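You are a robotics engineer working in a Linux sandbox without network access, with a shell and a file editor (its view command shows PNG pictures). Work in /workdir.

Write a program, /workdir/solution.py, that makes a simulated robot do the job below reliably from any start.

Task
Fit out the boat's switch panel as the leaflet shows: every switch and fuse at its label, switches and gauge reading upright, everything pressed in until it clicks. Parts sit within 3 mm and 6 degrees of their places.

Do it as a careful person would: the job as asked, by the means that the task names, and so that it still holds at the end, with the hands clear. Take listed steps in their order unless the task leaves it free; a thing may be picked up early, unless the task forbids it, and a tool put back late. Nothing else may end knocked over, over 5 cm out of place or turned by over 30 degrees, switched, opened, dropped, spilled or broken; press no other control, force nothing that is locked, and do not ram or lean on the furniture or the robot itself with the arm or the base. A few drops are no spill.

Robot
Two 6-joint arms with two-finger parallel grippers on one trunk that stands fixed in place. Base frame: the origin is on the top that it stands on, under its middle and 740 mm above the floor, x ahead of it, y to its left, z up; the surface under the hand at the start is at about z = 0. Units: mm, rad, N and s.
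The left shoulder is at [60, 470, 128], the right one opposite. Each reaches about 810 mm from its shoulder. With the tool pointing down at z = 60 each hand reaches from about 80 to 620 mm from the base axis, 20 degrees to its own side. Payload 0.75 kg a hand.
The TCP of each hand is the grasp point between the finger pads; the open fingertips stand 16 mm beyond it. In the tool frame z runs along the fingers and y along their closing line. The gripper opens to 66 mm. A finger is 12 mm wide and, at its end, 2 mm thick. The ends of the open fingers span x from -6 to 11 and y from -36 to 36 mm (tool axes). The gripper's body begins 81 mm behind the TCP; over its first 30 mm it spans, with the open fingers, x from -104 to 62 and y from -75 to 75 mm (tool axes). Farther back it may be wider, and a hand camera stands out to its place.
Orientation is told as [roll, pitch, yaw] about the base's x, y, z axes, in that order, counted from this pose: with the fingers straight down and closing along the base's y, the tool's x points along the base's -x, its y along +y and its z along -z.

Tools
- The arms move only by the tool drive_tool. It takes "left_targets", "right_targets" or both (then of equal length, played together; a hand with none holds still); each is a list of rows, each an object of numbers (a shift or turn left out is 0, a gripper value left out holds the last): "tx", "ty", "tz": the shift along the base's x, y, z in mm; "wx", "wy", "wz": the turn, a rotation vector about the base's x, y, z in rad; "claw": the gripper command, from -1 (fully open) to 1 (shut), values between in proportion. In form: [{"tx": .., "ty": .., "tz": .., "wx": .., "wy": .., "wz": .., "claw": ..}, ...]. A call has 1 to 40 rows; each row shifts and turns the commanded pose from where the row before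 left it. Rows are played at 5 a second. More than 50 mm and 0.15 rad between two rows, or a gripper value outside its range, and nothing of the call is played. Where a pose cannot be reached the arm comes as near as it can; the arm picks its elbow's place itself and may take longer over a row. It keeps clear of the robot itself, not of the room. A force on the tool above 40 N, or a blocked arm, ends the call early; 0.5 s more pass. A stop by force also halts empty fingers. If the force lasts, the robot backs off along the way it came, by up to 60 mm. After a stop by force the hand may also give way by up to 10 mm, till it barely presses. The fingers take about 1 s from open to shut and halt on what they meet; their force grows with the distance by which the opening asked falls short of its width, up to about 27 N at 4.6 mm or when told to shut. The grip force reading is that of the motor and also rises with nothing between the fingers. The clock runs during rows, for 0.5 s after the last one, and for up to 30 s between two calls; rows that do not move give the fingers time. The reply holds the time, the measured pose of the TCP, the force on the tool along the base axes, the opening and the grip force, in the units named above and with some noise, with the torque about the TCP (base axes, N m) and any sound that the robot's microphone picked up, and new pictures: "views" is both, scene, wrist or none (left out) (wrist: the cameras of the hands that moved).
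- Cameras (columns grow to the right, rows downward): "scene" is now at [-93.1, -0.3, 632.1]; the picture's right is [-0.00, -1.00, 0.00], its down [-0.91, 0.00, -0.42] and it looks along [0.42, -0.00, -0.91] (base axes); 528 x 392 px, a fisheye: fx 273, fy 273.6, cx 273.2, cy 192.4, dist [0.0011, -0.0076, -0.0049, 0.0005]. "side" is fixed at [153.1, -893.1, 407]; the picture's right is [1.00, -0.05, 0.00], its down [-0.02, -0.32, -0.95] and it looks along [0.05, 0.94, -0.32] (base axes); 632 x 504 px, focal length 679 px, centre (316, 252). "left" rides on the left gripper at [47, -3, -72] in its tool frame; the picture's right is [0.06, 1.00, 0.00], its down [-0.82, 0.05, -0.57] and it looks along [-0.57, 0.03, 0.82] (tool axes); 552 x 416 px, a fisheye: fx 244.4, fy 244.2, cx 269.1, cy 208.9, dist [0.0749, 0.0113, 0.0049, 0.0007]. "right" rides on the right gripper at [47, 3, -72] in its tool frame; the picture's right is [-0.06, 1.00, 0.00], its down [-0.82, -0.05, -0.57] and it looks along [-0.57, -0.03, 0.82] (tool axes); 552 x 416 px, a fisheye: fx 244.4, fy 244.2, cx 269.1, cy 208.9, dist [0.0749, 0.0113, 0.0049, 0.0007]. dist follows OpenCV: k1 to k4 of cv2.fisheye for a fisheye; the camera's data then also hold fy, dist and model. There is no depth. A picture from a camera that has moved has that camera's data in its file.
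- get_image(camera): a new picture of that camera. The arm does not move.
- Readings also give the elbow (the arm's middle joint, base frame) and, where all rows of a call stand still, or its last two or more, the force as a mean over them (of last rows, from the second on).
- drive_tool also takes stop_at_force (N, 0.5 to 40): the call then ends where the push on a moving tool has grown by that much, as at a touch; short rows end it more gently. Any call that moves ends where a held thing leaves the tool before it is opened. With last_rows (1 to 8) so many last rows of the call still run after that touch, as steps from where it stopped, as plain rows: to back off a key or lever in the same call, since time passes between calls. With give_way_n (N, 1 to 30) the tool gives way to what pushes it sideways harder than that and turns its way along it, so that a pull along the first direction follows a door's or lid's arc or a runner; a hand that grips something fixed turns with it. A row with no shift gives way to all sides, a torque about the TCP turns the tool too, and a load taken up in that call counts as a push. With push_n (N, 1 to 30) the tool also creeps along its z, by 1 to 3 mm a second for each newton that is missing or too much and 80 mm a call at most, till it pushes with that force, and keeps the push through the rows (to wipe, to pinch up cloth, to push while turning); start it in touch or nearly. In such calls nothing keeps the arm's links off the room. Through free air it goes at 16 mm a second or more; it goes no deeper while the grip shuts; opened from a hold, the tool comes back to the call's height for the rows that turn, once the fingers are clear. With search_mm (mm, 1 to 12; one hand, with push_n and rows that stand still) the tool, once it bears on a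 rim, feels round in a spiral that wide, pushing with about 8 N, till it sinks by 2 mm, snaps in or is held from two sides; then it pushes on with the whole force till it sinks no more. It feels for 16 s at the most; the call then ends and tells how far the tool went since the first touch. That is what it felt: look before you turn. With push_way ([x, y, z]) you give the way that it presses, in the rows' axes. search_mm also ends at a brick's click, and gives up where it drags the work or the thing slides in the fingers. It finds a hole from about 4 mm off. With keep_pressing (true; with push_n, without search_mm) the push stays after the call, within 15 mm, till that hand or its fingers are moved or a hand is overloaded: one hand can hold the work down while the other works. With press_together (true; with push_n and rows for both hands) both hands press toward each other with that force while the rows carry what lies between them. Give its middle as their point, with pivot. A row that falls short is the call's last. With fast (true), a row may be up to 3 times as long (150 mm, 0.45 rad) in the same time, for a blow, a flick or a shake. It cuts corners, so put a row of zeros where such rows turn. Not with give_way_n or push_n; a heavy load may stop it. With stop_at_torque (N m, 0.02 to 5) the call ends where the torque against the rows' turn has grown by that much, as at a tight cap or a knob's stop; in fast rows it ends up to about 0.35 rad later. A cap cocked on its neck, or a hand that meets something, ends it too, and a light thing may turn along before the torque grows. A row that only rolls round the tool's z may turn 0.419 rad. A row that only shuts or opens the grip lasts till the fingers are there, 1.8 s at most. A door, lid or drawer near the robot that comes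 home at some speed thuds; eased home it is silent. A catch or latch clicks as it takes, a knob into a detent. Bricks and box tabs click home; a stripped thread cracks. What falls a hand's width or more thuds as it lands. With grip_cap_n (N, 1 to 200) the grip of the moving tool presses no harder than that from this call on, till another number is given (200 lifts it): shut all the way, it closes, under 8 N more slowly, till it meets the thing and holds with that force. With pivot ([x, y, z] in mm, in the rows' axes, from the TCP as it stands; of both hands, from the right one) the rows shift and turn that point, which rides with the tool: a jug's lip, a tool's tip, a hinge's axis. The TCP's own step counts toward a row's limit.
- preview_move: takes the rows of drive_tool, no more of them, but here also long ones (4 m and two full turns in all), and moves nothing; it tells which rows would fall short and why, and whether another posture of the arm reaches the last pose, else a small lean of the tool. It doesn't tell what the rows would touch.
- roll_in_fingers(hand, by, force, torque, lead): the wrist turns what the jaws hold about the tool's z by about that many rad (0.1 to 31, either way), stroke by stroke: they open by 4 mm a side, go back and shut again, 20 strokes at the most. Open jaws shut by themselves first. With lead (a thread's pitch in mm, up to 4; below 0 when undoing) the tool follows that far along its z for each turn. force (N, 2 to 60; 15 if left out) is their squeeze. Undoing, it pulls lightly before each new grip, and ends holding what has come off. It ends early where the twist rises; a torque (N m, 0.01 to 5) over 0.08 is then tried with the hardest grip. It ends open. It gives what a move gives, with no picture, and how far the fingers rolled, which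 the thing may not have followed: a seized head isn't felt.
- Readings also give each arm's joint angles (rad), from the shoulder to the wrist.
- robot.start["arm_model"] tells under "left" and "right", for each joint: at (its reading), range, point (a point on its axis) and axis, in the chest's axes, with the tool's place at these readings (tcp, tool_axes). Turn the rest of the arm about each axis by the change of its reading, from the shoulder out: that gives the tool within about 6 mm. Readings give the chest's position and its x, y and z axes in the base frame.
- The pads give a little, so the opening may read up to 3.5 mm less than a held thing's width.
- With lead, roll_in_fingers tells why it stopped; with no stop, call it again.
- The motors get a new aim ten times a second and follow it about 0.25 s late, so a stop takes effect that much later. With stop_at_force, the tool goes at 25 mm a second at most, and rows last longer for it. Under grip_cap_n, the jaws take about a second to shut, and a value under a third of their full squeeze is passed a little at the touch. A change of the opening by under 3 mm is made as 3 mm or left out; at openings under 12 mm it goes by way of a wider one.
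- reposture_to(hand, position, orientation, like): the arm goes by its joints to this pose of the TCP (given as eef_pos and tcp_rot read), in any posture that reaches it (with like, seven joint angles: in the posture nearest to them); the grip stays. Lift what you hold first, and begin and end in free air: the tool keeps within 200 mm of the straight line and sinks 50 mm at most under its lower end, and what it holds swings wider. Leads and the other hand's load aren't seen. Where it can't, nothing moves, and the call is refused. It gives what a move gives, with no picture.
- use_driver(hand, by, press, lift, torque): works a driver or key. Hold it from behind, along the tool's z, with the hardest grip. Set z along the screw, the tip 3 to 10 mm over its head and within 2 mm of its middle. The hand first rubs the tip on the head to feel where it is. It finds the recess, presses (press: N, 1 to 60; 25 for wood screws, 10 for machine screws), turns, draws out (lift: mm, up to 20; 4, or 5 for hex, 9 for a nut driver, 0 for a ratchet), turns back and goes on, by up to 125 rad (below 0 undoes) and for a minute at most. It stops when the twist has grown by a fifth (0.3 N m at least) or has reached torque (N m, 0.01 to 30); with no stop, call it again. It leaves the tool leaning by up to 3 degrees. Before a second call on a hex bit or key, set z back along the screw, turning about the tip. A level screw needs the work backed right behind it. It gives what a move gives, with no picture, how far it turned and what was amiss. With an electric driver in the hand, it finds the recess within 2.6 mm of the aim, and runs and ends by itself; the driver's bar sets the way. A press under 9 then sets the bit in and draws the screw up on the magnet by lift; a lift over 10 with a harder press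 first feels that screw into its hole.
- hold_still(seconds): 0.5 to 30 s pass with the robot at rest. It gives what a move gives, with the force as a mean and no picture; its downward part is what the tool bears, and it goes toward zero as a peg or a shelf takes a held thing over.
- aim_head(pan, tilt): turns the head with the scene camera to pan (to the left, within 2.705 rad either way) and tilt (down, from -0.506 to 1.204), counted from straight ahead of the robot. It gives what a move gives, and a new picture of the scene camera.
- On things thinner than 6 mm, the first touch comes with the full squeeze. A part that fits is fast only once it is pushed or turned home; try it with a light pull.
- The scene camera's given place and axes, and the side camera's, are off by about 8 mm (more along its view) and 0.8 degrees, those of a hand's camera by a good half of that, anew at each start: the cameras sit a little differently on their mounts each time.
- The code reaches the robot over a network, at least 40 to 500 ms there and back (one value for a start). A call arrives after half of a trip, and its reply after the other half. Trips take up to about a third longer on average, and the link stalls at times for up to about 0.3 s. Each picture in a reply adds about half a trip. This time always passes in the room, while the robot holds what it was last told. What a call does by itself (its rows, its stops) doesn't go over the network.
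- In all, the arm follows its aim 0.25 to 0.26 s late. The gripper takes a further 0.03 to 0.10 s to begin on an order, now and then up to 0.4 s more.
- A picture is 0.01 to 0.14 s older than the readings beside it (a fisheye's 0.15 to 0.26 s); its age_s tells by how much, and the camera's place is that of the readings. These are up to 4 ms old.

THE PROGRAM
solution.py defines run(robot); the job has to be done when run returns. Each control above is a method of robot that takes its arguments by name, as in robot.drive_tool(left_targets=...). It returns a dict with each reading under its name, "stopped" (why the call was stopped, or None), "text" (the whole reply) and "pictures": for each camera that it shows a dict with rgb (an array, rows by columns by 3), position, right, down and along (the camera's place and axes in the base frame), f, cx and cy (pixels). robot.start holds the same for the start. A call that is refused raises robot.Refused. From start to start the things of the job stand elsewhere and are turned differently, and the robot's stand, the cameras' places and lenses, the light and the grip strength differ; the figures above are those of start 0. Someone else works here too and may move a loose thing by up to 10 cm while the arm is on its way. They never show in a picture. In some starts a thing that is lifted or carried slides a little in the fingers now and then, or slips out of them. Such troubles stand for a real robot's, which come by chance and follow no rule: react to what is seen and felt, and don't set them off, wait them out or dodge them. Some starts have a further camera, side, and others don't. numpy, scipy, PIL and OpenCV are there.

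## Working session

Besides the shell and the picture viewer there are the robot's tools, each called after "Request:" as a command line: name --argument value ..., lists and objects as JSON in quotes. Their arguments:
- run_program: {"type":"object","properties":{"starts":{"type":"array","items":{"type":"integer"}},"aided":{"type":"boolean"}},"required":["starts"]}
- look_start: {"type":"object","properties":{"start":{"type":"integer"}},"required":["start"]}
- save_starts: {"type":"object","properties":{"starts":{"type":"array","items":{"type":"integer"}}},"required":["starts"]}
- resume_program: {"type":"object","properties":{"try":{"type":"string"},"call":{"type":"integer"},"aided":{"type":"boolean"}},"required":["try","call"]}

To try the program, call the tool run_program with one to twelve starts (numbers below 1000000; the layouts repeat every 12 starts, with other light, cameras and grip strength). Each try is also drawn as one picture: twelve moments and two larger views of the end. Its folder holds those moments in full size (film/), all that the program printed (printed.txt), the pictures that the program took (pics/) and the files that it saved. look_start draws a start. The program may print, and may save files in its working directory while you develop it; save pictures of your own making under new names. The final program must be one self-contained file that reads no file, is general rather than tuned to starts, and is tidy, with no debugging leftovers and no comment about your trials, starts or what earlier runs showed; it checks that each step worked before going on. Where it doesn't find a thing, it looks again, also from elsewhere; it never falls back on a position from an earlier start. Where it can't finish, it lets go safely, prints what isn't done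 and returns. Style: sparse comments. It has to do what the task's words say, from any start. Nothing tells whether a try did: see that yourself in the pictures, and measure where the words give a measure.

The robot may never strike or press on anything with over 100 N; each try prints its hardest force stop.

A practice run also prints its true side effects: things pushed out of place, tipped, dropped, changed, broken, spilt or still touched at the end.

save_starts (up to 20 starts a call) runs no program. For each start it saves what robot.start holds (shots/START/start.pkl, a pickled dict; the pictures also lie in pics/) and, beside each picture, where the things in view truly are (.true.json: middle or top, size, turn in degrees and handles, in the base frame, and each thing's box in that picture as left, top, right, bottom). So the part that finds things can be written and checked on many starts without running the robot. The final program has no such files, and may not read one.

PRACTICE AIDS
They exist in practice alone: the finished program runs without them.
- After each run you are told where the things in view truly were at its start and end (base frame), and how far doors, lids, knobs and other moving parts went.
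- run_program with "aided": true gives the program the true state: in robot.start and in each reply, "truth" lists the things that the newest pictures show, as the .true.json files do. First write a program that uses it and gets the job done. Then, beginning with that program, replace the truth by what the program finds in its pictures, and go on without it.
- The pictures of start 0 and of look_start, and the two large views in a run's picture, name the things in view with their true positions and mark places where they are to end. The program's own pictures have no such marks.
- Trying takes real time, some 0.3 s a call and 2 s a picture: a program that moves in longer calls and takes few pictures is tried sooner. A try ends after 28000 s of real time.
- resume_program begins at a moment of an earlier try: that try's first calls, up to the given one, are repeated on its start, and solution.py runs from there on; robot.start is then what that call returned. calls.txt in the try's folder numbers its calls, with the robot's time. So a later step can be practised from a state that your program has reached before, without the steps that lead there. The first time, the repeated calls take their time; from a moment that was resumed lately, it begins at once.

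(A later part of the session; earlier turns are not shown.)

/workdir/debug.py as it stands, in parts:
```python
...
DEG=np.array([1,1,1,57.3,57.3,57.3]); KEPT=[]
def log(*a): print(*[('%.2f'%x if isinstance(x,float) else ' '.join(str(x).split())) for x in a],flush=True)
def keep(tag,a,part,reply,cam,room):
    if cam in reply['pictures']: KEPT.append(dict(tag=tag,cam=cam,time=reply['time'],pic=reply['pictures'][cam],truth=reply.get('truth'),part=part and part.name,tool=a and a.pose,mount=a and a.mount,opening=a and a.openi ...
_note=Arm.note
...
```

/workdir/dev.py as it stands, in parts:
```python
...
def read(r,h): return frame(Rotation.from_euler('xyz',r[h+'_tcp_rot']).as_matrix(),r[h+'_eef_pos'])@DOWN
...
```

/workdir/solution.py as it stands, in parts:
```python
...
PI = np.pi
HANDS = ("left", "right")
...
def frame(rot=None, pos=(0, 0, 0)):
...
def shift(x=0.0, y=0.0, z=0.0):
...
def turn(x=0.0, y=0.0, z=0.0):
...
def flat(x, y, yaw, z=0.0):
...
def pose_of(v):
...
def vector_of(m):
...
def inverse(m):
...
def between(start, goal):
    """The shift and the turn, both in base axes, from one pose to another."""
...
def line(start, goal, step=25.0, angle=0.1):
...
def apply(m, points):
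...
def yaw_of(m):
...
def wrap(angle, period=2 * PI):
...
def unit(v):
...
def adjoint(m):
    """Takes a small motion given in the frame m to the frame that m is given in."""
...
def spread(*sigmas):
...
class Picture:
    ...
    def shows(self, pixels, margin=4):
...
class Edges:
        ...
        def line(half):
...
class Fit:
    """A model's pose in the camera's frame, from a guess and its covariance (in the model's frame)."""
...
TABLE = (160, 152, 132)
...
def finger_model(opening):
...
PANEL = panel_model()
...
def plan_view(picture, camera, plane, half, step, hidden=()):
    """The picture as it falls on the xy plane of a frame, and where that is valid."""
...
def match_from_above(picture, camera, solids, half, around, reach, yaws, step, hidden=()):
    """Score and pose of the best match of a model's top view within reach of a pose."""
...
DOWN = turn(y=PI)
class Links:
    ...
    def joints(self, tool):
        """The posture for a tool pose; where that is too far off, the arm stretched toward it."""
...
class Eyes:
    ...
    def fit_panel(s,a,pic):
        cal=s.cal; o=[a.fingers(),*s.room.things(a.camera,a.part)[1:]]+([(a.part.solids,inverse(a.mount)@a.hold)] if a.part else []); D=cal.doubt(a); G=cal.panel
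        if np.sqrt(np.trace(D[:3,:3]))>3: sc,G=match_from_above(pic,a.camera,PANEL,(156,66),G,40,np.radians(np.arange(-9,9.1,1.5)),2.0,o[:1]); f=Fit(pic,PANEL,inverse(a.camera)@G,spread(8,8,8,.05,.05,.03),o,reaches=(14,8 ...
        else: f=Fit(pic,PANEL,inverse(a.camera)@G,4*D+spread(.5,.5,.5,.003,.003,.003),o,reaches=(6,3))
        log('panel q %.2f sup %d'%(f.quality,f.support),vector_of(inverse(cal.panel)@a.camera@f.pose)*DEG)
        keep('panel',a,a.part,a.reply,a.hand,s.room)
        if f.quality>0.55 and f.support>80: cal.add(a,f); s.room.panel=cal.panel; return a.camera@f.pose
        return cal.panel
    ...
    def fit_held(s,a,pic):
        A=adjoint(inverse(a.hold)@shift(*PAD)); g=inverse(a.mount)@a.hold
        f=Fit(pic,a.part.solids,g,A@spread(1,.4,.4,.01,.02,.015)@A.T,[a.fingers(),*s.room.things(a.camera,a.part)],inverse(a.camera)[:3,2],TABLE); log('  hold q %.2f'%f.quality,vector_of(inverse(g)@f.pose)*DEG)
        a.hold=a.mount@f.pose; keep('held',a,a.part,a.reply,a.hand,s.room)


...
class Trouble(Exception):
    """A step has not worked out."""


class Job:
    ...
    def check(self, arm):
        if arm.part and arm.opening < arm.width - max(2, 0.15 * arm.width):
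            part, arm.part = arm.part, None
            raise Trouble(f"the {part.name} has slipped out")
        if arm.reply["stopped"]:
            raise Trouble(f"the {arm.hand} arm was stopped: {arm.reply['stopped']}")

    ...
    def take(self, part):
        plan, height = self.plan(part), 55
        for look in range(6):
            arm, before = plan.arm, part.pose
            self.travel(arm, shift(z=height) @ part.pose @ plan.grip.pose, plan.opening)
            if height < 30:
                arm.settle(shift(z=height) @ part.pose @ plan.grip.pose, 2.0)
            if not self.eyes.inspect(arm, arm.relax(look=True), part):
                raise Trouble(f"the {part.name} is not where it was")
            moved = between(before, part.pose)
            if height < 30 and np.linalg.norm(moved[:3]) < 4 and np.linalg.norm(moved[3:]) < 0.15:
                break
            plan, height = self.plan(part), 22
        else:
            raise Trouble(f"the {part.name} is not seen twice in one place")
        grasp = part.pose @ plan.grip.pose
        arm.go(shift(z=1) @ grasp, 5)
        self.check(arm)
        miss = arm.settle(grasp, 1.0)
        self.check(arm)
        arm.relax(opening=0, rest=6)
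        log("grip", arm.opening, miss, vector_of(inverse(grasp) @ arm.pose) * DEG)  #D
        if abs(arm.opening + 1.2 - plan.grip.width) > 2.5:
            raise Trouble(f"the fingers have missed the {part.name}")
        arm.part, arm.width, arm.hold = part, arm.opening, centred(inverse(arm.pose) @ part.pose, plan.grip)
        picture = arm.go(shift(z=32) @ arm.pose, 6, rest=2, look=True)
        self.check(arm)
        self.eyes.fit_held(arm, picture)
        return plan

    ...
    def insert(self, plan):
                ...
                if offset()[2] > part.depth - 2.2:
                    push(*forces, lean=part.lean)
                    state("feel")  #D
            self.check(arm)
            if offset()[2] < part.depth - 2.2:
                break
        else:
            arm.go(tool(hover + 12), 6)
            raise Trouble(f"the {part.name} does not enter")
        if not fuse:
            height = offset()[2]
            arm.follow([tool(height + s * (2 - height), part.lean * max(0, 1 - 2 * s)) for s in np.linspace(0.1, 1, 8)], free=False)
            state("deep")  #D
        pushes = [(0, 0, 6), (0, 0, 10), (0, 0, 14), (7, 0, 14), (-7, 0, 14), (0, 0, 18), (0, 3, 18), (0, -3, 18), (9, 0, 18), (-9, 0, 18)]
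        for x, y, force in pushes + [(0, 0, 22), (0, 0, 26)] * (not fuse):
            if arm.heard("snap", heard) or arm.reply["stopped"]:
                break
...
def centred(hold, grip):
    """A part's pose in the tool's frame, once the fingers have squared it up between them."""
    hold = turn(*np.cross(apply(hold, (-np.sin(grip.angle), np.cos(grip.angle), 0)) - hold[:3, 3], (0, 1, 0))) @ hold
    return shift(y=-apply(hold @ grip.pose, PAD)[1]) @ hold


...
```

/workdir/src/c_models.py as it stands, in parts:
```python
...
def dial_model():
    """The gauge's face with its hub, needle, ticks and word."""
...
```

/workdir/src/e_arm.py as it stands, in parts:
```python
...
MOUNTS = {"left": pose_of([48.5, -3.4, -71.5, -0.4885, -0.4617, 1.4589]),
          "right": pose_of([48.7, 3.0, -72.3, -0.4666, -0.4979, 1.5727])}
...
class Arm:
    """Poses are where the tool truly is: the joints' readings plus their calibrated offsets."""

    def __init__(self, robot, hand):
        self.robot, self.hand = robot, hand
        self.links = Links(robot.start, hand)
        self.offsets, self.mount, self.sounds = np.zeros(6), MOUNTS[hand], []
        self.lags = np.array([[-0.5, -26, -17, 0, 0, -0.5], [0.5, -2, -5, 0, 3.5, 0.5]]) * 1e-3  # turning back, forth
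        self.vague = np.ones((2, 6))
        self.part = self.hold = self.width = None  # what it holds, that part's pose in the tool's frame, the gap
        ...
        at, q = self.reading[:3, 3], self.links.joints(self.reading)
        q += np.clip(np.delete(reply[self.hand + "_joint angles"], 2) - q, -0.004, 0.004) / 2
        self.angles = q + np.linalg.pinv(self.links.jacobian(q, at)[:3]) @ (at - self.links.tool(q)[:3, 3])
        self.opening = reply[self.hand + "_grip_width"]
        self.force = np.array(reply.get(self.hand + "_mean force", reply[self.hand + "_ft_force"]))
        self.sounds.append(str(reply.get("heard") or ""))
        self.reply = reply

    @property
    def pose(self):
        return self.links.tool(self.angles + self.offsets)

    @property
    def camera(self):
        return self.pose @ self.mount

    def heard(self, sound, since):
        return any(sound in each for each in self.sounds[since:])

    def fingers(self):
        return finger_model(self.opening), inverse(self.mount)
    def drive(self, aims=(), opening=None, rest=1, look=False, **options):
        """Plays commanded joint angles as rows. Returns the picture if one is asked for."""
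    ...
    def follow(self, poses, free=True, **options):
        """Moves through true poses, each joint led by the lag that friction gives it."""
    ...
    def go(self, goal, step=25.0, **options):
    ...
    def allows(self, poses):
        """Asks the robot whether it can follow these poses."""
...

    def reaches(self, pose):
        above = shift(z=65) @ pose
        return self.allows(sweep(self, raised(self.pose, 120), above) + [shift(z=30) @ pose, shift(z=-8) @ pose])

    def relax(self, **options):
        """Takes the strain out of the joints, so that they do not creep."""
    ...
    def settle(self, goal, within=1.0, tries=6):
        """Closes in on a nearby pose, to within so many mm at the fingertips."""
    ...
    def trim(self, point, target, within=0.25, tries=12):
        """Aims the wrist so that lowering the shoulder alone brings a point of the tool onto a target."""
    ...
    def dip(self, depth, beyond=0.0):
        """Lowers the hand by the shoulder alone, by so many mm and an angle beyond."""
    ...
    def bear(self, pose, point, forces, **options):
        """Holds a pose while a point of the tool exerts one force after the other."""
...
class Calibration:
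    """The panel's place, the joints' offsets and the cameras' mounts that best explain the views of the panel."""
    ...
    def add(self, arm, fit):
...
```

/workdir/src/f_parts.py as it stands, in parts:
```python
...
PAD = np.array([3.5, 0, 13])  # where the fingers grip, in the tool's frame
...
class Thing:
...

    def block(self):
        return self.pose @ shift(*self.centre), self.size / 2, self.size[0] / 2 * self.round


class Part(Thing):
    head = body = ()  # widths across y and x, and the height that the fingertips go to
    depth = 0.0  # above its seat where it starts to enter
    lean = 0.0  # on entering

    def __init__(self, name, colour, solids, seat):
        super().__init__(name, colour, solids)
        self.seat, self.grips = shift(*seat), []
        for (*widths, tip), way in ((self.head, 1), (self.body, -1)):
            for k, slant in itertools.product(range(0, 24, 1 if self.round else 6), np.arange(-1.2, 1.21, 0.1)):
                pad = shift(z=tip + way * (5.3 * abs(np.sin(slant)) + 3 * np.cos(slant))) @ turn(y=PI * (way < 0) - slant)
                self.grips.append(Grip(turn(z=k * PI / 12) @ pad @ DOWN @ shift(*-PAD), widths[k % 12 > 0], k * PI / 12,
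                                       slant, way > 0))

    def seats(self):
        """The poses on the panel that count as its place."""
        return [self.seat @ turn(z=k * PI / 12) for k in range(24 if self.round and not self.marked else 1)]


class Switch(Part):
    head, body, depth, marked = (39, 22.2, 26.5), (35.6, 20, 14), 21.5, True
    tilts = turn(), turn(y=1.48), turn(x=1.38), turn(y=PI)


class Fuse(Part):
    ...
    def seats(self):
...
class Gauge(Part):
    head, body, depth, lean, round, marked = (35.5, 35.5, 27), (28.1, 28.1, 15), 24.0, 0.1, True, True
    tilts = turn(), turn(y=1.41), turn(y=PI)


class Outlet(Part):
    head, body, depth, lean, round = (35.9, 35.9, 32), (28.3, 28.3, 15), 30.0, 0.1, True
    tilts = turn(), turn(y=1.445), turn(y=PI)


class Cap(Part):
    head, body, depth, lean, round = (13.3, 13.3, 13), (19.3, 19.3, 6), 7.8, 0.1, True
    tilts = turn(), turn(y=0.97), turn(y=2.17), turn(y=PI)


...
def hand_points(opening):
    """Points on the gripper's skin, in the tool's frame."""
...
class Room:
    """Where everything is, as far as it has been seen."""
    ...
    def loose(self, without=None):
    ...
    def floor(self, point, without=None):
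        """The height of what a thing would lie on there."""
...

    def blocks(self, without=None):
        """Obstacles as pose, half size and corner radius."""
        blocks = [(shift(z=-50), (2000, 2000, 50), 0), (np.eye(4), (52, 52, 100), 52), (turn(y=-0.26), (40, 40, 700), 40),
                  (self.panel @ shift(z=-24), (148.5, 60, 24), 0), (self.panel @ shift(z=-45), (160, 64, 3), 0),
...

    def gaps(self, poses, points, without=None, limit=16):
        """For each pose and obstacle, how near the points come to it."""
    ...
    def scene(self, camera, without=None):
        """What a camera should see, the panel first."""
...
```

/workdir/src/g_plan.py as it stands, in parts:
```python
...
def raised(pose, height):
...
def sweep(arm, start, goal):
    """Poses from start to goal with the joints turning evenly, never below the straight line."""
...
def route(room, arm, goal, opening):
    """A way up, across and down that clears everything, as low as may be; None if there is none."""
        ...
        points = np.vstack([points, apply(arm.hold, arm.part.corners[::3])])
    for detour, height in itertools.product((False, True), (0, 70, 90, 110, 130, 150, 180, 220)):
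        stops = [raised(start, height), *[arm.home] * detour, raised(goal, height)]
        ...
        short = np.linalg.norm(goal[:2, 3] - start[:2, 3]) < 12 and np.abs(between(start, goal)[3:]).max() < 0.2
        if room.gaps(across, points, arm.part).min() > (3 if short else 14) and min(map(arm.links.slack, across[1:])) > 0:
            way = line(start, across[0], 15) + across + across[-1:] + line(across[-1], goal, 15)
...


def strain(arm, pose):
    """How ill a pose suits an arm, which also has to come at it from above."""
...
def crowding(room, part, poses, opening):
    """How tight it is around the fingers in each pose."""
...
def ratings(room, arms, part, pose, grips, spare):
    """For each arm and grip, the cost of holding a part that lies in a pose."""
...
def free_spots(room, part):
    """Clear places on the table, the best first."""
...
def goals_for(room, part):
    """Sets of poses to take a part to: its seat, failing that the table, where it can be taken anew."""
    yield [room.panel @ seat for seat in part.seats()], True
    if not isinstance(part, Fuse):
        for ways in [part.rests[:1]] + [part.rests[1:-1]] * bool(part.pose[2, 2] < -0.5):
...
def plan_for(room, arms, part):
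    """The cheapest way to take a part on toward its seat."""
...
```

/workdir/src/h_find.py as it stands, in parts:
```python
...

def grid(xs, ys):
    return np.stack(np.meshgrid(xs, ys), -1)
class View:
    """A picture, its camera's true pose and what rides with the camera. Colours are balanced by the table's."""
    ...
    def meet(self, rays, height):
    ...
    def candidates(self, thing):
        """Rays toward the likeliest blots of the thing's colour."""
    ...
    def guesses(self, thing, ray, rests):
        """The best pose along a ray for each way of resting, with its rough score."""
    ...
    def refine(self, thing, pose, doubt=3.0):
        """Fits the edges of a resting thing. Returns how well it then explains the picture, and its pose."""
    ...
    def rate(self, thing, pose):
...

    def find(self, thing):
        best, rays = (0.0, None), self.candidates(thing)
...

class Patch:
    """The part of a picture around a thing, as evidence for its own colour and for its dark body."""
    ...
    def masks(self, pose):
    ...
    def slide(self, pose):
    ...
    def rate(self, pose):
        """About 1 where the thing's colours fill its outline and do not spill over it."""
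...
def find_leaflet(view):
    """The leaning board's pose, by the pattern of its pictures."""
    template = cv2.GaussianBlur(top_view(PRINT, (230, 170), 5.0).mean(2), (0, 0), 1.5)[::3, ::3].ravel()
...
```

```bash
cd /workdir && python3 - <<'E'
p='/workdir/src/h_find.py'; s=open(p).read()
old=s[s.index("    def find(self, thing):"):s.index("class Patch:")]
s=s.replace(old,'''    def shows(self, thing, pose):
        patch = Patch(self, thing, apply(pose, thing.centre))
        kinds, depth = patch.masks(pose)
        return np.sum((kinds < 3) & patch.shown & (depth < patch.depth + 0.5)) > 0.6 * np.sum(kinds < 3)

    def track(self, thing, pose):
        """Finds a thing again near a pose."""
        middle = apply(pose, thing.centre)
        patch, rough = Patch(self, thing, middle), []
        for yaw in [0] if thing.round and abs(pose[2, 2]) > 0.99 else (0, 0.12, -0.12, 0.25, -0.25):
            turned = flat(*middle[:2], yaw) @ shift(*-middle[:2]) @ pose
            score, towards = patch.slide(turned)
            rough.append((score - 20 * abs(yaw), shift(*self.meet(towards, middle[2]) - middle) @ turned))
        return self.refine(thing, best_of(rough)[1])

    def find(self, thing):
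        """Finds a thing anywhere in the picture; upright is the likelier way to rest."""
        best, rays = (0.0, None), self.candidates(thing)
        for rests, odds in ((thing.rests[:1], 1), (thing.rests[1:], 0.8)):
            if best[0] < 0.62:
                rough = [(self.rate(thing, pose), pose) for ray in rays for _, pose in self.guesses(thing, ray, rests)]
                fine = [self.refine(thing, pose) for score, pose in sorted(rough, key=lambda each: -each[0])[:3] if score > 0.1]
                best = best_of([best] + [(odds * score, pose) for score, pose in fine])
        return best

    def upright(self, part, pose):
        """The pose turned about the part's axis as the marks on its top say, and how clear they are."""
        top = pose @ shift(z=part.size[2])
        if not part.marked or unit(self.camera[:3, 3] - top[:3, 3]) @ top[:3, 2] < 0.4:
            return 0.0, pose
        if part.round:
            args = self.picture, self.camera, dial_model(), (11.6, 11.6)
            score, seen = match_from_above(*args, top, 2.0, np.radians(np.arange(0, 360, 4)), 0.4)
            score, seen = match_from_above(*args, seen, 0.8, np.radians(np.arange(-4, 4.1, 0.5)), 0.2)
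            return score, pose @ turn(z=yaw_of(inverse(top) @ seen))
        face = np.log(plan_view(self.picture, self.camera, top, (4, 14), 1.0)[0].clip(0) + 30)
        plain = np.median(face[[6, 7, 8, -7, -8, -9]], (0, 1))
        low, high = (np.median(np.linalg.norm(end - plain, axis=-1)) for end in (face[:3], face[-3:]))
        return abs(high - low) / (high + low + 0.1), pose @ turn(z=PI * (low > high))


''')
s=s.replace("def grid(xs","def best_of(scored):\n    return max(scored, key=lambda each: each[0])\n\n\ndef grid(xs")
open(p,'w').write(s)
p='/workdir/src/g_plan.py'; s=open(p).read()
s=s.replace('''    yield [room.panel @ seat for seat in part.seats()], True
    if not''','''    if isinstance(part, Fuse) or part.pose[2, 2] > 0.9:
        yield [room.panel @ seat for seat in part.seats()], True
    if not''')
s=s.replace('''        if room.gaps(across, points, arm.part).min() > (3 if short else 14) and min(map(arm.links.slack, across[1:])) > 0:''','''        gaps = room.gaps(across, points, arm.part, 60).min(0)
        clear = gaps.min() > 3 if short else gaps.min() > 14 and gaps[0] > 50
        if clear and min(map(arm.links.slack, across[1:])) > 0:''').replace("(0, 70, 90, 110, 130, 150, 180, 220)","(0, 70, 85, 100, 115, 130, 150, 180, 220)")
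s+='''

def viewpoints(room, arms, point, height=105):
    """Arms and tool poses that show a point to the hand's camera, the easiest first, each from another side."""
    choices = []
    for arm, yaw, pitch in itertools.product(arms, np.arange(0, 2 * PI, PI / 6), (0, -0.25, 0.25)):
        pose = flat(*point[:2], yaw, point[2] + height) @ shift(-15 - 200 * pitch) @ turn(y=-pitch) @ DOWN
        if room.gaps([pose], hand_points(66)).min() > 15:
            roll = abs(arm.links.joints(pose)[5] - arm.angles[5])
            choices.append((strain(arm, shift(z=-45) @ pose) + 2 * abs(pitch) + 0.1 * roll, yaw, arm, pose))
    used = []
    for cost, yaw, arm, pose in sorted(choices, key=lambda each: each[0]):
        if cost < np.inf and all(abs(wrap(yaw - other)) > 1.2 for other in used) and arm.reaches(pose, 10):
            used.append(yaw)
            yield arm, pose
'''
open(p,'w').write(s)
p='/workdir/src/e_arm.py'; s=open(p).read()
s=s.replace('''    def reaches(self, pose):
        above = shift(z=65) @ pose
        return self.allows(sweep(self, raised(self.pose, 120), above) + [shift(z=30) @ pose, shift(z=-8) @ pose])''','''    def reaches(self, pose, above=65):
        return self.allows(sweep(self, raised(self.pose, 120), shift(z=above) @ pose) + [shift(z=above / 2) @ pose, shift(z=-8) @ pose])''')
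open(p,'w').write(s)
p='/workdir/src/f_parts.py'; s=open(p).read()
s=s.replace("    lean = 0.0  # on entering\n","    lean = 0.0  # on entering\n    span = 0.0  # between the fingertips that press on its top\n")
s=s.replace("head, body, depth, marked = (39, 22.2, 26.5), (35.6, 20, 14), 21.5, True","head, body = (39, 22.2, 26.5), (35.6, 20, 14)\n    depth, span, marked = 21.5, 13, True")
s=s.replace("head, body, depth, lean, round, marked = (35.5, 35.5, 27), (28.1, 28.1, 15), 24.0, 0.1, True, True","head, body = (35.5, 35.5, 27), (28.1, 28.1, 15)\n    depth, lean, span, round, marked = 24.0, 0.1, 26, True, True")
s=s.replace("head, body, depth, lean, round = (35.9, 35.9, 32), (28.3, 28.3, 15), 30.0, 0.1, True","head, body = (35.9, 35.9, 32), (28.3, 28.3, 15)\n    depth, lean, span, round = 30.0, 0.1, 26, True")
s=s.replace("head, body, depth, lean, round = (13.3, 13.3, 13), (19.3, 19.3, 6), 7.8, 0.1, True","head, body = (13.3, 13.3, 13), (19.3, 19.3, 6)\n    depth, lean, round = 7.8, 0.1, True")
open(p,'w').write(s)
E
cat > src/i_eyes.py <<'E'


# ---------------------------------------------------------------- keeping track of the room

FOUND = 0.42  # the least rating of a thing that is really there


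class Trouble(Exception):
    """A step has not worked out."""


class Eyes:
    def __init__(self, robot, room, arms):
        self.robot, self.room, self.arms = robot, room, arms
        self.calibration, self.gains = None, {}

    def view(self, arm, picture, with_load=True):
        riders = [arm.fingers()] + ([(arm.part.solids, inverse(arm.mount) @ arm.hold)] if arm.part and with_load else [])
        view = View(self.room, picture, arm.camera, riders, self.gains.get(arm, 1.0))
        self.gains[arm] = view.gain
        return view

    def overview(self, pan=0.0, tilt=1.2):
        """A view from the head, whose place the panel tells better than its mount does."""
        reply = self.robot.aim_head(pan=pan, tilt=tilt)
        picture = Picture(reply["pictures"]["scene"])
        keep("scene", None, None, reply, "scene", self.room)  #D
        if self.room.panel is None:
            return picture
        guess = inverse(picture.pose) @ self.room.panel
        into = adjoint(inverse(guess))
        start = match_from_above(picture, picture.pose, PANEL, (156, 66), self.room.panel, 36, np.radians(np.arange(-3, 3.1)), 1.5)[1]
        fit = Fit(picture, PANEL, guess, into @ spread(8, 8, 16, 0.012, 0.012, 0.012) @ into.T, self.room.scene(picture.pose)[1:],
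                  start=inverse(picture.pose) @ start)
        log("overview", fit.quality)  #D
        return View(self.room, picture, self.room.panel @ inverse(fit.pose) if fit.quality > 0.4 else picture.pose)

    def find_panel(self):
        for pan, tilt in ((0, 1.2), (0, 0.9), (0.6, 1.0), (-0.6, 1.0)):
            score, pose = find_panel(self.overview(pan, tilt))
            log("find panel", score)  #D
            if score > 0.55:
                self.room.panel, self.calibration = pose, Calibration(self.arms, pose)
                return
        raise Trouble("the panel is not to be seen")

    def find_leaflet(self):
        self.room.leaflet = None
        score, pose = find_leaflet(self.overview())
        log("leaflet", score, pose[:2, 3])  #D
        self.room.leaflet = pose if score > 0.35 else None

    def fit_mount(self, arm, picture):
        """The camera's place on the hand, from the fingers that it sees."""
        guess, into = inverse(MOUNTS[arm.hand]), adjoint(MOUNTS[arm.hand])
        covariance = into @ spread(3.5, 3.5, 6, 0.006, 0.006, 0.006) @ into.T
        fits = [Fit(picture, finger_model(arm.opening), guess, covariance, up=-guess[:3, 2], reaches=(20, 10, 5, 3),
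                    start=shift(x, y) @ guess) for x, y in ((0, 0), (6, 0), (-6, 0), (0, 6), (0, -6))]
        arm.mount = inverse(max(fits, key=lambda fit: fit.support).pose)

    def fit_panel(self, arm, picture):
        """Refines the calibration. Returns the panel's pose as it is seen from here, or None."""
        view, doubt = self.view(arm, picture), self.calibration.doubt(arm)
        guess, covariance, reaches = self.room.panel, 4 * doubt + spread(0.5, 0.5, 0.5, 0.003, 0.003, 0.003), (6, 3)
        if np.trace(doubt[:3, :3]) > 9:
            guess = match_from_above(picture, arm.camera, PANEL, (156, 66), guess, 40, np.radians(np.arange(-9, 9.1, 1.5)), 2.0, view.riders)[1]
            covariance, reaches = spread(8, 8, 8, 0.05, 0.05, 0.03), (14, 8, 4, 3)
        fit = Fit(picture, PANEL, inverse(arm.camera) @ guess, covariance, view.scene()[1:], ground=TABLE, reaches=reaches)
        log("panel q %.2f sup %d" % (fit.quality, fit.support), vector_of(inverse(self.room.panel) @ arm.camera @ fit.pose) * DEG)  #D
        keep("panel", arm, arm.part, arm.reply, arm.hand, self.room)  #D
        if fit.quality < 0.55 or fit.support < 70:
            return None
        self.calibration.add(arm, fit)
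        before, self.room.panel = self.room.panel, self.calibration.panel
        for part in self.room.parts:
            if part.seated:
                part.pose = self.room.panel @ inverse(before) @ part.pose
        return arm.camera @ fit.pose

    def place(self, thing, pose):
        """Notes a thing's new pose; the stand and the fuses in it move as one."""
        stand = self.room.stand
        group = [stand] + [part for part in self.room.loose() if isinstance(part, Fuse) and self.room.slotted(part.pose)]
        if thing in group and thing.pose is not None and pose is not None and (thing is stand or self.room.slotted(pose)):
            pose = pose @ turn(z=PI * (pose[:3, 0] @ thing.pose[:3, 0] < 0))
            move = pose @ inverse(thing.pose) if thing is stand else shift(*(pose - thing.pose)[:2, 3])
            for each in group:
                each.pose = move @ each.pose
        thing.pose = pose

    def search(self, view, things):
        """Looks for things all over a view; the best match claims its place first."""
        for attempt in range(2):
            found = sorted(((*view.find(thing), thing) for thing in things), key=lambda each: -each[0])
            log("search", *["%s %.2f" % (t.name, q) for q, _, t in found])  #D
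            things = []
            for score, pose, thing in found:
                if score > FOUND and view.rate(thing, pose) > FOUND:
                    self.place(thing, view.upright(thing, pose)[1] if view.riders else pose)
                elif score > FOUND:
                    things.append(thing)

    def survey(self, pan=0.0, tilt=1.2):
        """Brings the places of the loose things up to date by the head's camera."""
        view, stand = self.overview(pan, tilt), self.room.stand
        score, pose = view.find(stand)
        log("stand", score)  #D
        if score > 0.3 and (stand.pose is None or np.linalg.norm(pose[:3, 3] - stand.pose[:3, 3]) > 8):
            self.place(stand, pose)
        large = [part for part in self.room.parts if not part.seated and not isinstance(part, Fuse)]
        for part in large:
            if part.pose is not None and view.shows(part, part.pose) and view.track(part, part.pose)[0] < FOUND:
                part.pose = None
        self.search(view, [part for part in large if part.pose is None])

    def inspect(self, arm, picture, part):
        """Measures a part and its neighbours from close by. Returns whether the part was found."""
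        view, middle = self.view(arm, picture), apply(part.pose, part.centre)
        near = [other for other in self.room.parts if other is not part and other.pose is not None and not other.seated
                and np.linalg.norm(apply(other.pose, other.centre) - middle) < 85 and view.shows(other, other.pose)]
        for each in [part] + near:
            score, pose = view.track(each, each.pose)
            slotted = isinstance(each, Fuse) and self.room.slotted(each.pose)
            if not slotted and (score < 0.55 or each is part and not each.upright):
                score, pose = best_of([(score, pose), view.find(each)])
            if each is part:  #D
                log("pre", score, pose is not None and vector_of(inverse(each.pose) @ pose) * DEG)  #D
                keep("pre", arm, part, arm.reply, arm.hand, self.room)  #D
            elif score < 0.55:  #D
                log("neighbour", each.name, score)  #D
            if score > FOUND:
                clear, turned = view.upright(each, pose)
                self.place(each, turned if clear > 0.3 else pose)
                if each is part and each.marked:  #D
                    log("marks", clear, np.degrees(yaw_of(inverse(pose) @ turned)))  #D
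            elif each is part:
                self.place(each, each.pose if slotted else None)
                return False
        self.search(view, [other for other in self.room.parts if other.pose is None and not isinstance(other, Fuse)])
        return True

    def fit_held(self, arm, picture):
        """Measures how a part sits in the fingers."""
        part, view = arm.part, self.view(arm, picture, with_load=False)
        guess, into = inverse(arm.mount) @ arm.hold, adjoint(inverse(arm.hold) @ shift(*PAD))

        def fit(sigmas, reaches, start=guess):
            return Fit(picture, part.solids, guess, into @ spread(*sigmas) @ into.T, view.scene(part), view.up, TABLE, reaches, start)

        best = fit((1, 0.3, 0.4, 0.01, 0.02, 0.015), (8, 4, 3))
        starts = [inverse(arm.mount) @ shift(*PAD) @ shift(z=z) @ turn(y=y) @ shift(*-PAD) @ arm.hold
                  for z, y in ((0, 0), (3, 0), (-3, 0), (0, 0.2), (0, -0.2))]
        slid = max((fit((3, 0.3, 3, 0.01, 0.2, 0.015), (12, 6, 3), start) for start in starts), key=lambda each: each.support)
        log("  hold q %.2f" % best.quality, vector_of(inverse(arm.hold) @ arm.mount @ best.pose) * DEG, "slid %.2f" % (slid.support / (best.support + 1e-6)), vector_of(inverse(arm.hold) @ arm.mount @ slid.pose) * DEG)  #D
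        if slid.support > 1.2 * best.support + 2:
            best = slid
        clear, pose = view.upright(part, arm.camera @ best.pose)
        arm.hold = inverse(arm.pose) @ pose if clear > 0.3 else arm.mount @ best.pose
        keep("held", arm, arm.part, arm.reply, arm.hand, self.room)  #D

    def fit_seated(self, arm, picture, part):
        """Measures a part that should be in its seat. Returns its offset from there, or None."""
        panel = self.fit_panel(arm, picture)
        view, panel = self.view(arm, picture), self.room.panel if panel is None else panel
        into = adjoint(shift(z=-part.depth))
        covariance = into @ spread(0.6, 0.6, 2, 0.05, 0.05, 0.04 * (not part.round) + 1e-4) @ into.T
        seat = min((panel @ seat for seat in part.seats()), key=lambda seat: np.linalg.norm(between(seat, part.pose)[3:]))
        guess = inverse(arm.camera) @ seat
        fit = max((Fit(picture, part.solids, guess, covariance, view.scene(part), view.up, TABLE, start=guess @ shift(z=z))
                   for z in (0, 3, 6)), key=lambda each: each.support)
        clear, pose = view.upright(part, arm.camera @ fit.pose)
        offset = vector_of(inverse(seat) @ (pose if clear > 0.3 else arm.camera @ fit.pose))
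        there = view.rate(part, pose) > 0.25 or fit.quality > 0.45
        log("  sits q %.2f rate %.2f marks %.2f" % (fit.quality, view.rate(part, pose), clear), offset * DEG)  #D
        part.pose = self.room.panel @ inverse(panel) @ seat @ pose_of(offset) if there else None
        keep("sits", arm, part, arm.reply, arm.hand, self.room)  #D
        return offset if there else None
E
python3 - <<'E'
p='/workdir/src/f_parts.py'; s=open(p).read()
s=s.replace("    def block(self):",'''    @property
    def upright(self):
        return self.pose[2, 2] > 0.9

    def block(self):''')
s=s.replace("    def blocks(self, without",'''    def slotted(self, pose):
        """Whether a fuse in this pose stands in the stand."""
        return pose[2, 2] > 0.9 and abs(pose[2, 3] - 7) < 4

    def blocks(self, without''')
open(p,'w').write(s)
p='/workdir/src/g_plan.py'; s=open(p).read()
s=s.replace("or part.pose[2, 2] > 0.9:","or part.upright:")
open(p,'w').write(s)
E
cat > src/j_job.py <<'E'


# ---------------------------------------------------------------- the job

def centred(hold, grip):
    """A part's pose in the tool's frame, once the fingers have squared it up between them."""
    across = hold[:3, :3] @ grip.pose[:3, 1]
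    hold = shift(*PAD) @ turn(*np.cross(across, (0, 1, 0))) @ shift(*-PAD) @ hold
    return shift(y=-apply(hold @ grip.pose, PAD)[1]) @ hold


class Insertion:
    """Puts the part that an arm holds into its seat. Heights are above the seat, y is the closing line."""

    def __init__(self, job, plan):
        self.job, self.arm, self.part = job, plan.arm, plan.arm.part
        self.spin = turn(z=plan.grip.angle)
        self.place = inverse(job.room.panel) @ plan.goal @ self.spin
        self.seat = job.room.panel @ self.place

    def tool(self, height, lean=0.0, x=0.0, y=0.0):
        return self.seat @ shift(x, y - 7 * lean, height) @ turn(x=-lean) @ inverse(self.arm.hold @ self.spin)

    def height(self):
        return (inverse(self.seat) @ self.arm.pose @ self.arm.hold)[2, 3]

    def push(self, forces, lean=0.0):
        self.arm.bear(self.tool(self.height(), lean), self.arm.hold[:3, 3], np.array(forces) @ self.seat[:3, :3].T, rest=2)
        self.state("push %s" % np.array(forces)[-1])  #D

    def state(self, tag):  #D
        log(" ", tag, vector_of(inverse(self.seat) @ self.arm.pose @ self.arm.hold @ self.spin) * DEG, round(self.arm.force[2]))  #D
#D
    def aim(self, x, y):
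        arm, part, lean = self.arm, self.part, self.part.lean
        hover = part.depth + 4 + 14 * lean
        arm.go(self.tool(hover + 4, lean), 6, free=False)
        arm.settle(self.tool(hover + 4, lean), 2.0)
        picture = arm.relax(look=True)
        self.job.check(arm)
        panel = self.job.eyes.fit_panel(arm, picture)
        self.seat = (self.job.room.panel if panel is None else panel) @ self.place
        self.job.eyes.fit_held(arm, picture)
        if np.abs(between(arm.pose, self.tool(hover, lean))[3:]).max() > 0.45:
            raise Trouble(f"the {part.name} sits askew in the fingers")
        arm.go(self.tool(hover, lean, x, y), 3)
        arm.settle(self.tool(hover, lean, x, y), 1.4)
        arm.trim(arm.hold[:3, 3], (self.tool(part.depth - 1.5 * isinstance(part, Fuse), lean, x, y) @ arm.hold)[:3, 3])
        self.job.check(arm)
        self.state("hover")  #D

    def enter(self):
        """Lowers the part lightly. Returns whether it has sunk in."""
        part, lean = self.part, self.part.lean
        inside = part.depth - np.clip(0.32 * part.depth, 0, 5)
        self.arm.dip(self.height() - part.depth, 0.008 if isinstance(part, Fuse) else 0.012)
        self.state("dip")  #D
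        for forces in ([(0, 20 * lean * s, -4) for s in (0.25, 0.5, 0.75, 1)], [(0, 0, -6)], [(0, 0, -8)] * (part.depth < 10)):
            if self.height() > inside and forces:
                self.push(forces, lean)
        self.job.check(self.arm)
        return self.height() < inside

    def run(self):
        arm, part = self.arm, self.part
        self.job.travel(arm, self.tool(part.depth + 17, part.lean))
        for x, y in ((0, 0), (0, 0), (0.7, 0), (-0.7, 0), (0, 0.7), (0, -0.7), (0, 0), (1.4, 0), (-1.4, 0)):
            self.aim(x, y)
            since = len(arm.sounds)
            if self.enter():
                break
        else:
            arm.go(self.tool(part.depth + 17), 6, free=False)
            raise Trouble(f"the {part.name} does not enter")
        pushes = [(0, 0, 6), (0, 0, 10), (0, 0, 14)]
        if isinstance(part, Fuse):
            pushes += [(6, 0, 14), (-6, 0, 14), (0, 0, 18), (0, 3, 18), (0, -3, 18), (8, 0, 18), (-8, 0, 18)]
        else:
            pushes += [(0, 0, 18), (0, 0, 22)]
            height = max(self.height(), 2)
            arm.follow([self.tool(height + s * (2 - height), part.lean * max(0, 1 - 2 * s)) for s in np.linspace(0.1, 1, 8)], free=False)
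            self.state("deep")  #D
        for x, y, force in pushes:
            if not arm.heard("snap", since) and not arm.reply["stopped"] and self.height() > -2:
                self.push([(x * s, y * s, -force) for s in (np.linspace(0, 1, 5) if x or y else [1])])
        picture = self.job.let_go(arm)
        self.job.judge(arm, picture, part, arm.heard("snap", since))


class Job:
    def __init__(self, robot):
        self.robot = robot
        self.arms = [Arm(robot, hand) for hand in HANDS]
        self.room = Room([arm.links.shoulder for arm in self.arms])
        self.eyes = Eyes(robot, self.room, self.arms)

    def check(self, arm):
        if arm.part and arm.opening < arm.width - max(2, 0.15 * arm.width):
            part, arm.part, part.pose = arm.part, None, None
            self.last_seen = apply(arm.pose, PAD)
            raise Trouble(f"the {part.name} has slipped out")
        if arm.reply["stopped"]:
            raise Trouble(f"the {arm.hand} arm was stopped")

    def travel(self, arm, goal, opening=None, look=False):
        for other in self.arms:
            if other is not arm and not other.parked():
                self.travel(other, other.home)
        way = route(self.room, arm, goal, opening or 0)
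        if way is None:
            raise Trouble(f"there is no clear way for the {arm.hand} arm")
        picture = arm.follow(way, opening=opening, rest=2, look=look)
        self.check(arm)
        return picture

    def park(self):
        for arm in sorted(self.arms, key=Arm.parked):
            if not arm.parked():
                self.travel(arm, arm.home)

    def prepare(self):
        """Finds the panel, and calibrates each arm and its camera on it."""
        for arm in self.arms:
            self.eyes.fit_mount(arm, arm.go(arm.home, opening=66, rest=3, look=True))
        self.eyes.find_panel()
        self.eyes.find_leaflet()
        views = ((0, 190, 140, -1.57, 0, -0.3), (-50, 110, 115, -0.4, 0.15, -0.2), (30, 80, 125, -2.4, -0.15, 0),
                 (-20, 20, 120, 0, 0, 0.1), (0, 90, 115, -1.5, 0, 0.1), (0, 130, 150, -0.8, 0, 0), (-30, 60, 140, -2, 0, -0.1))
        for arm in self.arms:
            good = 0
            for x, y, z, yaw, roll, pitch in views:
                pose = shift(*self.room.panel[:2, 3]) @ flat(x, arm.side * y, arm.side * yaw, z) @ turn(roll, pitch) @ DOWN
                if good < 5 and route(self.room, arm, pose, 66):
                    good += self.eyes.fit_panel(arm, self.travel(arm, pose, look=True)) is not None
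            log("calibrated", good, arm.offsets * 57.3)  #D
            if good < 2:
                raise Trouble(f"the {arm.hand} hand's camera does not make out the panel")
        self.park()
        self.eyes.find_leaflet()
        self.eyes.survey()

    def look_for(self, part):
        """Searches with the hands' cameras: where it was last, at the stand, then all over the table."""
        room, fuse = self.room, isinstance(part, Fuse)
        places = [(self.last_seen, 2)] * (self.last_seen is not None)
        places += [(room.stand.pose[:3, 3], 3)] * (fuse and room.stand.pose is not None) if room.stand.pose is not None else []
        places += [((x, y), 1) for x, y in itertools.product((200, 50, 350), (0, -150, 150, -290, 290))]
        for place, views in places:
            point = (*place[:2], min(room.floor((*place[:2], 0)), 25))
            for arm, pose in itertools.islice(viewpoints(room, self.arms, point), views):
                view = self.eyes.view(arm, self.travel(arm, pose, 66, look=True))
                keep("look", arm, part, arm.reply, arm.hand, self.room)  #D
                self.eyes.search(view, [each for each in room.parts if each.pose is None and (fuse or each is part)])
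                if part.pose is not None:
                    return
        raise Trouble(f"the {part.name} is not to be found")

    def plan(self, part):
        plan = plan_for(self.room, self.arms, part)
        if plan is None:
            raise Trouble(f"there is no grip for the {part.name}")
        log("plan", plan.arm.hand, round(np.degrees(plan.grip.angle)), round(plan.grip.slant, 1), plan.opening, plan.to_seat)  #D
        return plan

    def take(self, part):
        plan, height = self.plan(part), 55
        for look in range(6):
            arm, before = plan.arm, part.pose
            self.travel(arm, shift(z=height) @ part.pose @ plan.grip.pose, plan.opening)
            if height < 30:
                arm.settle(shift(z=height) @ part.pose @ plan.grip.pose, 2.0)
            self.last_seen = part.pose[:3, 3]
            if not self.eyes.inspect(arm, arm.relax(look=True), part):
                raise Trouble(f"the {part.name} is not where it was")
            moved = between(before, part.pose)
            steady = np.linalg.norm(moved[:3]) < 4 and np.linalg.norm(moved[3:]) < 0.15
            grasp = part.pose @ plan.grip.pose
            if height < 30 and steady and crowding(self.room, part, grasp[None], plan.opening)[0] < np.inf:
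                break
            plan, height = self.plan(part), 22 if np.linalg.norm(moved[:3]) < 25 else 55
        else:
            raise Trouble(f"the {part.name} is not seen twice in one place")
        arm.go(shift(z=1) @ grasp, 5)
        self.check(arm)
        miss = arm.settle(grasp, 1.0)
        self.check(arm)
        arm.relax(opening=0, rest=6)
        log("grip", arm.opening, miss, vector_of(inverse(grasp) @ arm.pose) * DEG)  #D
        if abs(arm.opening + 1.2 - plan.grip.width) > 2.5:
            arm.drive(opening=plan.opening, rest=5)
            raise Trouble(f"the fingers have missed the {part.name}")
        arm.part, arm.width, arm.hold = part, arm.opening, centred(inverse(arm.pose) @ part.pose, plan.grip)
        picture = arm.go(shift(z=36) @ arm.pose, 6, rest=2, look=True)
        self.check(arm)
        self.eyes.fit_held(arm, picture)
        return plan

    def let_go(self, arm):
        part, arm.part = arm.part, None
        part.pose = arm.pose @ arm.hold
        arm.relax()
        arm.drive(opening=max(arm.opening + 8, 14), rest=5)
        return arm.go(shift(z=28) @ arm.pose, 6, rest=2, look=True)

    def set_down(self, arm, goal):
        part, tool = arm.part, goal @ inverse(arm.hold)
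        self.travel(arm, shift(z=10) @ tool)
        arm.settle(shift(z=4) @ tool, 1.5)
        arm.dip(4, 0.008)
        picture = self.let_go(arm)
        part.pose, self.last_seen = goal, goal[:3, 3]
        self.eyes.inspect(arm, picture, part)

    def judge(self, arm, picture, part, snapped):
        """A part is fitted when it has clicked and is seen in its place."""
        part.seated = True
        offset = self.eyes.fit_seated(arm, picture, part)
        straight = offset is not None and np.linalg.norm(offset[:3]) < 3 and np.linalg.norm(offset[3:]) < 0.1
        part.seated = snapped and straight
        log("  seated", part.seated, snapped)  #D
        if offset is None:
            self.last_seen = apply(self.room.panel, part.seat[:3, 3])
            raise Trouble(f"the {part.name} is not in its seat")

    def in_seat(self, part):
        offsets = np.array([vector_of(inverse(self.room.panel @ seat) @ part.pose) for seat in part.seats()])
        return np.any(np.all(np.abs(offsets) < (2, 2, 6, 0.15, 0.15, 0.15 if part.round and not part.marked else 0.08), 1))

    def press(self, part):
        """Presses a part that stands in its seat home with the fingertips."""
        grips = [grip for grip in part.grips if grip.by_head and abs(grip.slant) < 0.55 and grip.width == part.head[0]]
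        costs = ratings(self.room, self.arms, part, part.pose, grips, 0) + [3 * abs(grip.slant) for grip in grips]
        for a, k in zip(*np.unravel_index(np.argsort(costs, None)[:12], costs.shape)):
            arm, grip = self.arms[a], grips[k]
            tip = np.array([3.8 + np.clip(53 * grip.slant, -5.3, 5.3), 0, 16])
            touch = part.pose @ shift(z=part.size[2]) @ frame(grip.pose[:3, :3]) @ shift(*-tip)
            if costs[a, k] < np.inf and arm.reaches(touch):
                break
        else:
            raise Trouble(f"the {part.name} cannot be pressed")
        self.travel(arm, shift(z=10) @ touch, part.span)
        arm.settle(shift(z=3) @ touch, 1.2)
        arm.trim(tip, apply(touch, tip), 0.5, 5)
        self.check(arm)
        since = len(arm.sounds)
        arm.dip(arm.pose[2, 3] - touch[2, 3], 0.008)
        for force in (8, 14, 20, 25, 29):
            if not arm.heard("snap", since) and not arm.reply["stopped"]:
                arm.bear(shift(z=arm.pose[2, 3] - touch[2, 3]) @ touch, tip, [(0, 0, -force)], rest=2)
                log("  press", force, between(touch, arm.pose) * DEG, round(arm.force[2]))  #D
        arm.relax()
        arm.go(shift(z=20) @ arm.pose, 6)
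        picture = arm.drive(opening=max(30, part.span + 14), rest=4, look=True)
        self.judge(arm, picture, part, arm.heard("snap", since))

    def put_aside(self, arm):
        """Sets a held part down where the table is free."""
        part = arm.part
        for (x, y), yaw in itertools.product(free_spots(self.room, part), np.arange(0, 2 * PI, PI / 4)):
            goal = flat(x, y, yaw_of(arm.pose @ arm.hold) + yaw) @ part.rests[0]
            tool = goal @ inverse(arm.hold)
            if crowding(self.room, part, tool[None], arm.opening + 8)[0] + strain(arm, tool) < np.inf and arm.reaches(tool):
                return self.set_down(arm, goal)
        raise Trouble(f"there is no room to set the {part.name} down")

    def withdraw(self):
        for arm in self.arms:
            if not arm.parked():
                arm.go(raised(arm.pose, 105), 10, free=False)
                self.check(arm)
                if arm.part:
                    self.put_aside(arm)
        self.park()

    def fit(self, part):
        log("==", part.name)  #D
        self.last_seen, troubled, pressed = None, False, False
        for attempt in range(10):
            try:
                if troubled:
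                    self.withdraw()
                    self.eyes.survey()
                troubled = False
                if part.pose is None:
                    self.look_for(part)
                if self.in_seat(part) and not pressed:
                    pressed = True
                    self.press(part)
                else:
                    plan, pressed = self.take(part), False
                    if plan.to_seat:
                        Insertion(self, plan).run()
                    else:
                        self.set_down(plan.arm, plan.goal)
                if part.seated:
                    return
            except Trouble as trouble:
                print(f"Trying again: {trouble}.")
                troubled = True
        self.withdraw()


def run(robot):
    job = Job(robot)
    try:
        job.prepare()
        for part in job.room.parts:
            job.fit(part)
        job.withdraw()
    except Trouble as trouble:
        print(f"Stopped: {trouble}.")
    missing = [part.name for part in job.room.parts if not part.seated]
    print("Not fitted: " + ", ".join(missing) + "." if missing else "The panel is fitted out.")
E
python3 - <<'E'
p='/workdir/src/e_arm.py'; s=open(p).read()
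s=s.replace("    def heard(self",'''    def parked(self):
        return np.linalg.norm(self.pose[:3, 3] - self.home[:3, 3]) < 45

    def heard(self''')
open(p,'w').write(s)
p='/workdir/debug.py'; s=open(p).read()
s=s.replace("stand=room.stand,","stand=room.stand.pose,")
open(p,'w').write(s)
E
cat > build.sh <<'E'
#!/bin/bash
cd /workdir
if [ "$1" = final ]; then cat src/[a-j]_*.py | grep -v '#D$' > solution.py; else cat src/[a-j]_*.py debug.py > solution.py; fi
python3 -c "import ast;ast.parse(open('solution.py').read())" && wc -l solution.py
E
chmod +x build.sh; ./build.sh
```

```text
1755 solution.py
```

Request:
run_program --starts '[0]' --aided true

```text
start 0: the program ran to its end; ended at 1142 s after 626 calls; force stops 1, the hardest at 42 N; side effects: none; picture: runs/025_start0/film.png
truly, at the start (base frame, mm): red rocker switch middle [89.0, 114.0, 18.0], turned -53.0 degrees; white rocker switch middle [100.0, 169.0, 18.0], turned -85.0 degrees; blue rocker switch middle [118.0, 238.0, 18.0], turned -56.0 degrees; green rocker switch middle [321.0, 84.0, 18.0], turned -105.0 degrees; yellow rocker switch middle [329.0, 135.0, 18.0], turned -108.0 degrees; orange fuse middle [214.0, -266.0, 17.0], turned -94.0 degrees; purple fuse middle [281.0, -271.0, 17.0], turned -94.0 degrees; red fuse middle [146.0, -262.0, 17.0], turned -94.0 degrees; yellow fuse middle [248.0, -269.0, 17.0], turned -94.0 degrees; blue fuse middle [180.0, -264.0, 17.0], turned -94.0 degrees; volt gauge middle [164.0, -344.0, 17.0], turned -104.0 degrees; power outlet middle [223.0, -339.0, 20.0], turned -101.0 degrees; rubber dust cap middle [336.0, -349.0, 12.0], turned -66.0 degrees; switch panel leaflet middle [488.0, -34.0, 133.0], turned -96.0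 degrees; fuse stand middle [214.0, -266.0, 7.0], turned -4.0 degrees
truly, at the end (base frame, mm): red rocker switch middle [225.0, 72.0, 46.0], turned -90.0 degrees; white rocker switch middle [225.0, 30.0, 46.0], turned -90.0 degrees; blue rocker switch middle [225.0, -12.0, 46.0], turned -90.0 degrees; green rocker switch middle [321.0, 84.0, 18.0], turned -105.0 degrees; yellow rocker switch middle [225.0, -96.0, 46.0], turned -90.0 degrees; orange fuse middle [183.0, 72.0, 59.0], turned -90.0 degrees; purple fuse middle [183.0, 34.0, 66.0], turned -91.0 degrees; red fuse middle [147.0, -262.0, 17.0], turned -94.0 degrees; yellow fuse middle [249.0, -269.0, 17.0], turned -94.0 degrees; blue fuse middle [181.0, -264.0, 17.0], turned -94.0 degrees; volt gauge middle [164.0, -344.0, 17.0], turned -104.0 degrees; power outlet middle [223.0, -339.0, 20.0], turned -101.0 degrees; rubber dust cap middle [336.0, -349.0, 12.0], turned -66.0 degrees; switch panel leaflet middle [488.0, -34.0, 133.0], turned -96.0 degrees; fuse stand middle [215.0, -267.0, 7.0], turned -4.0 degrees
```

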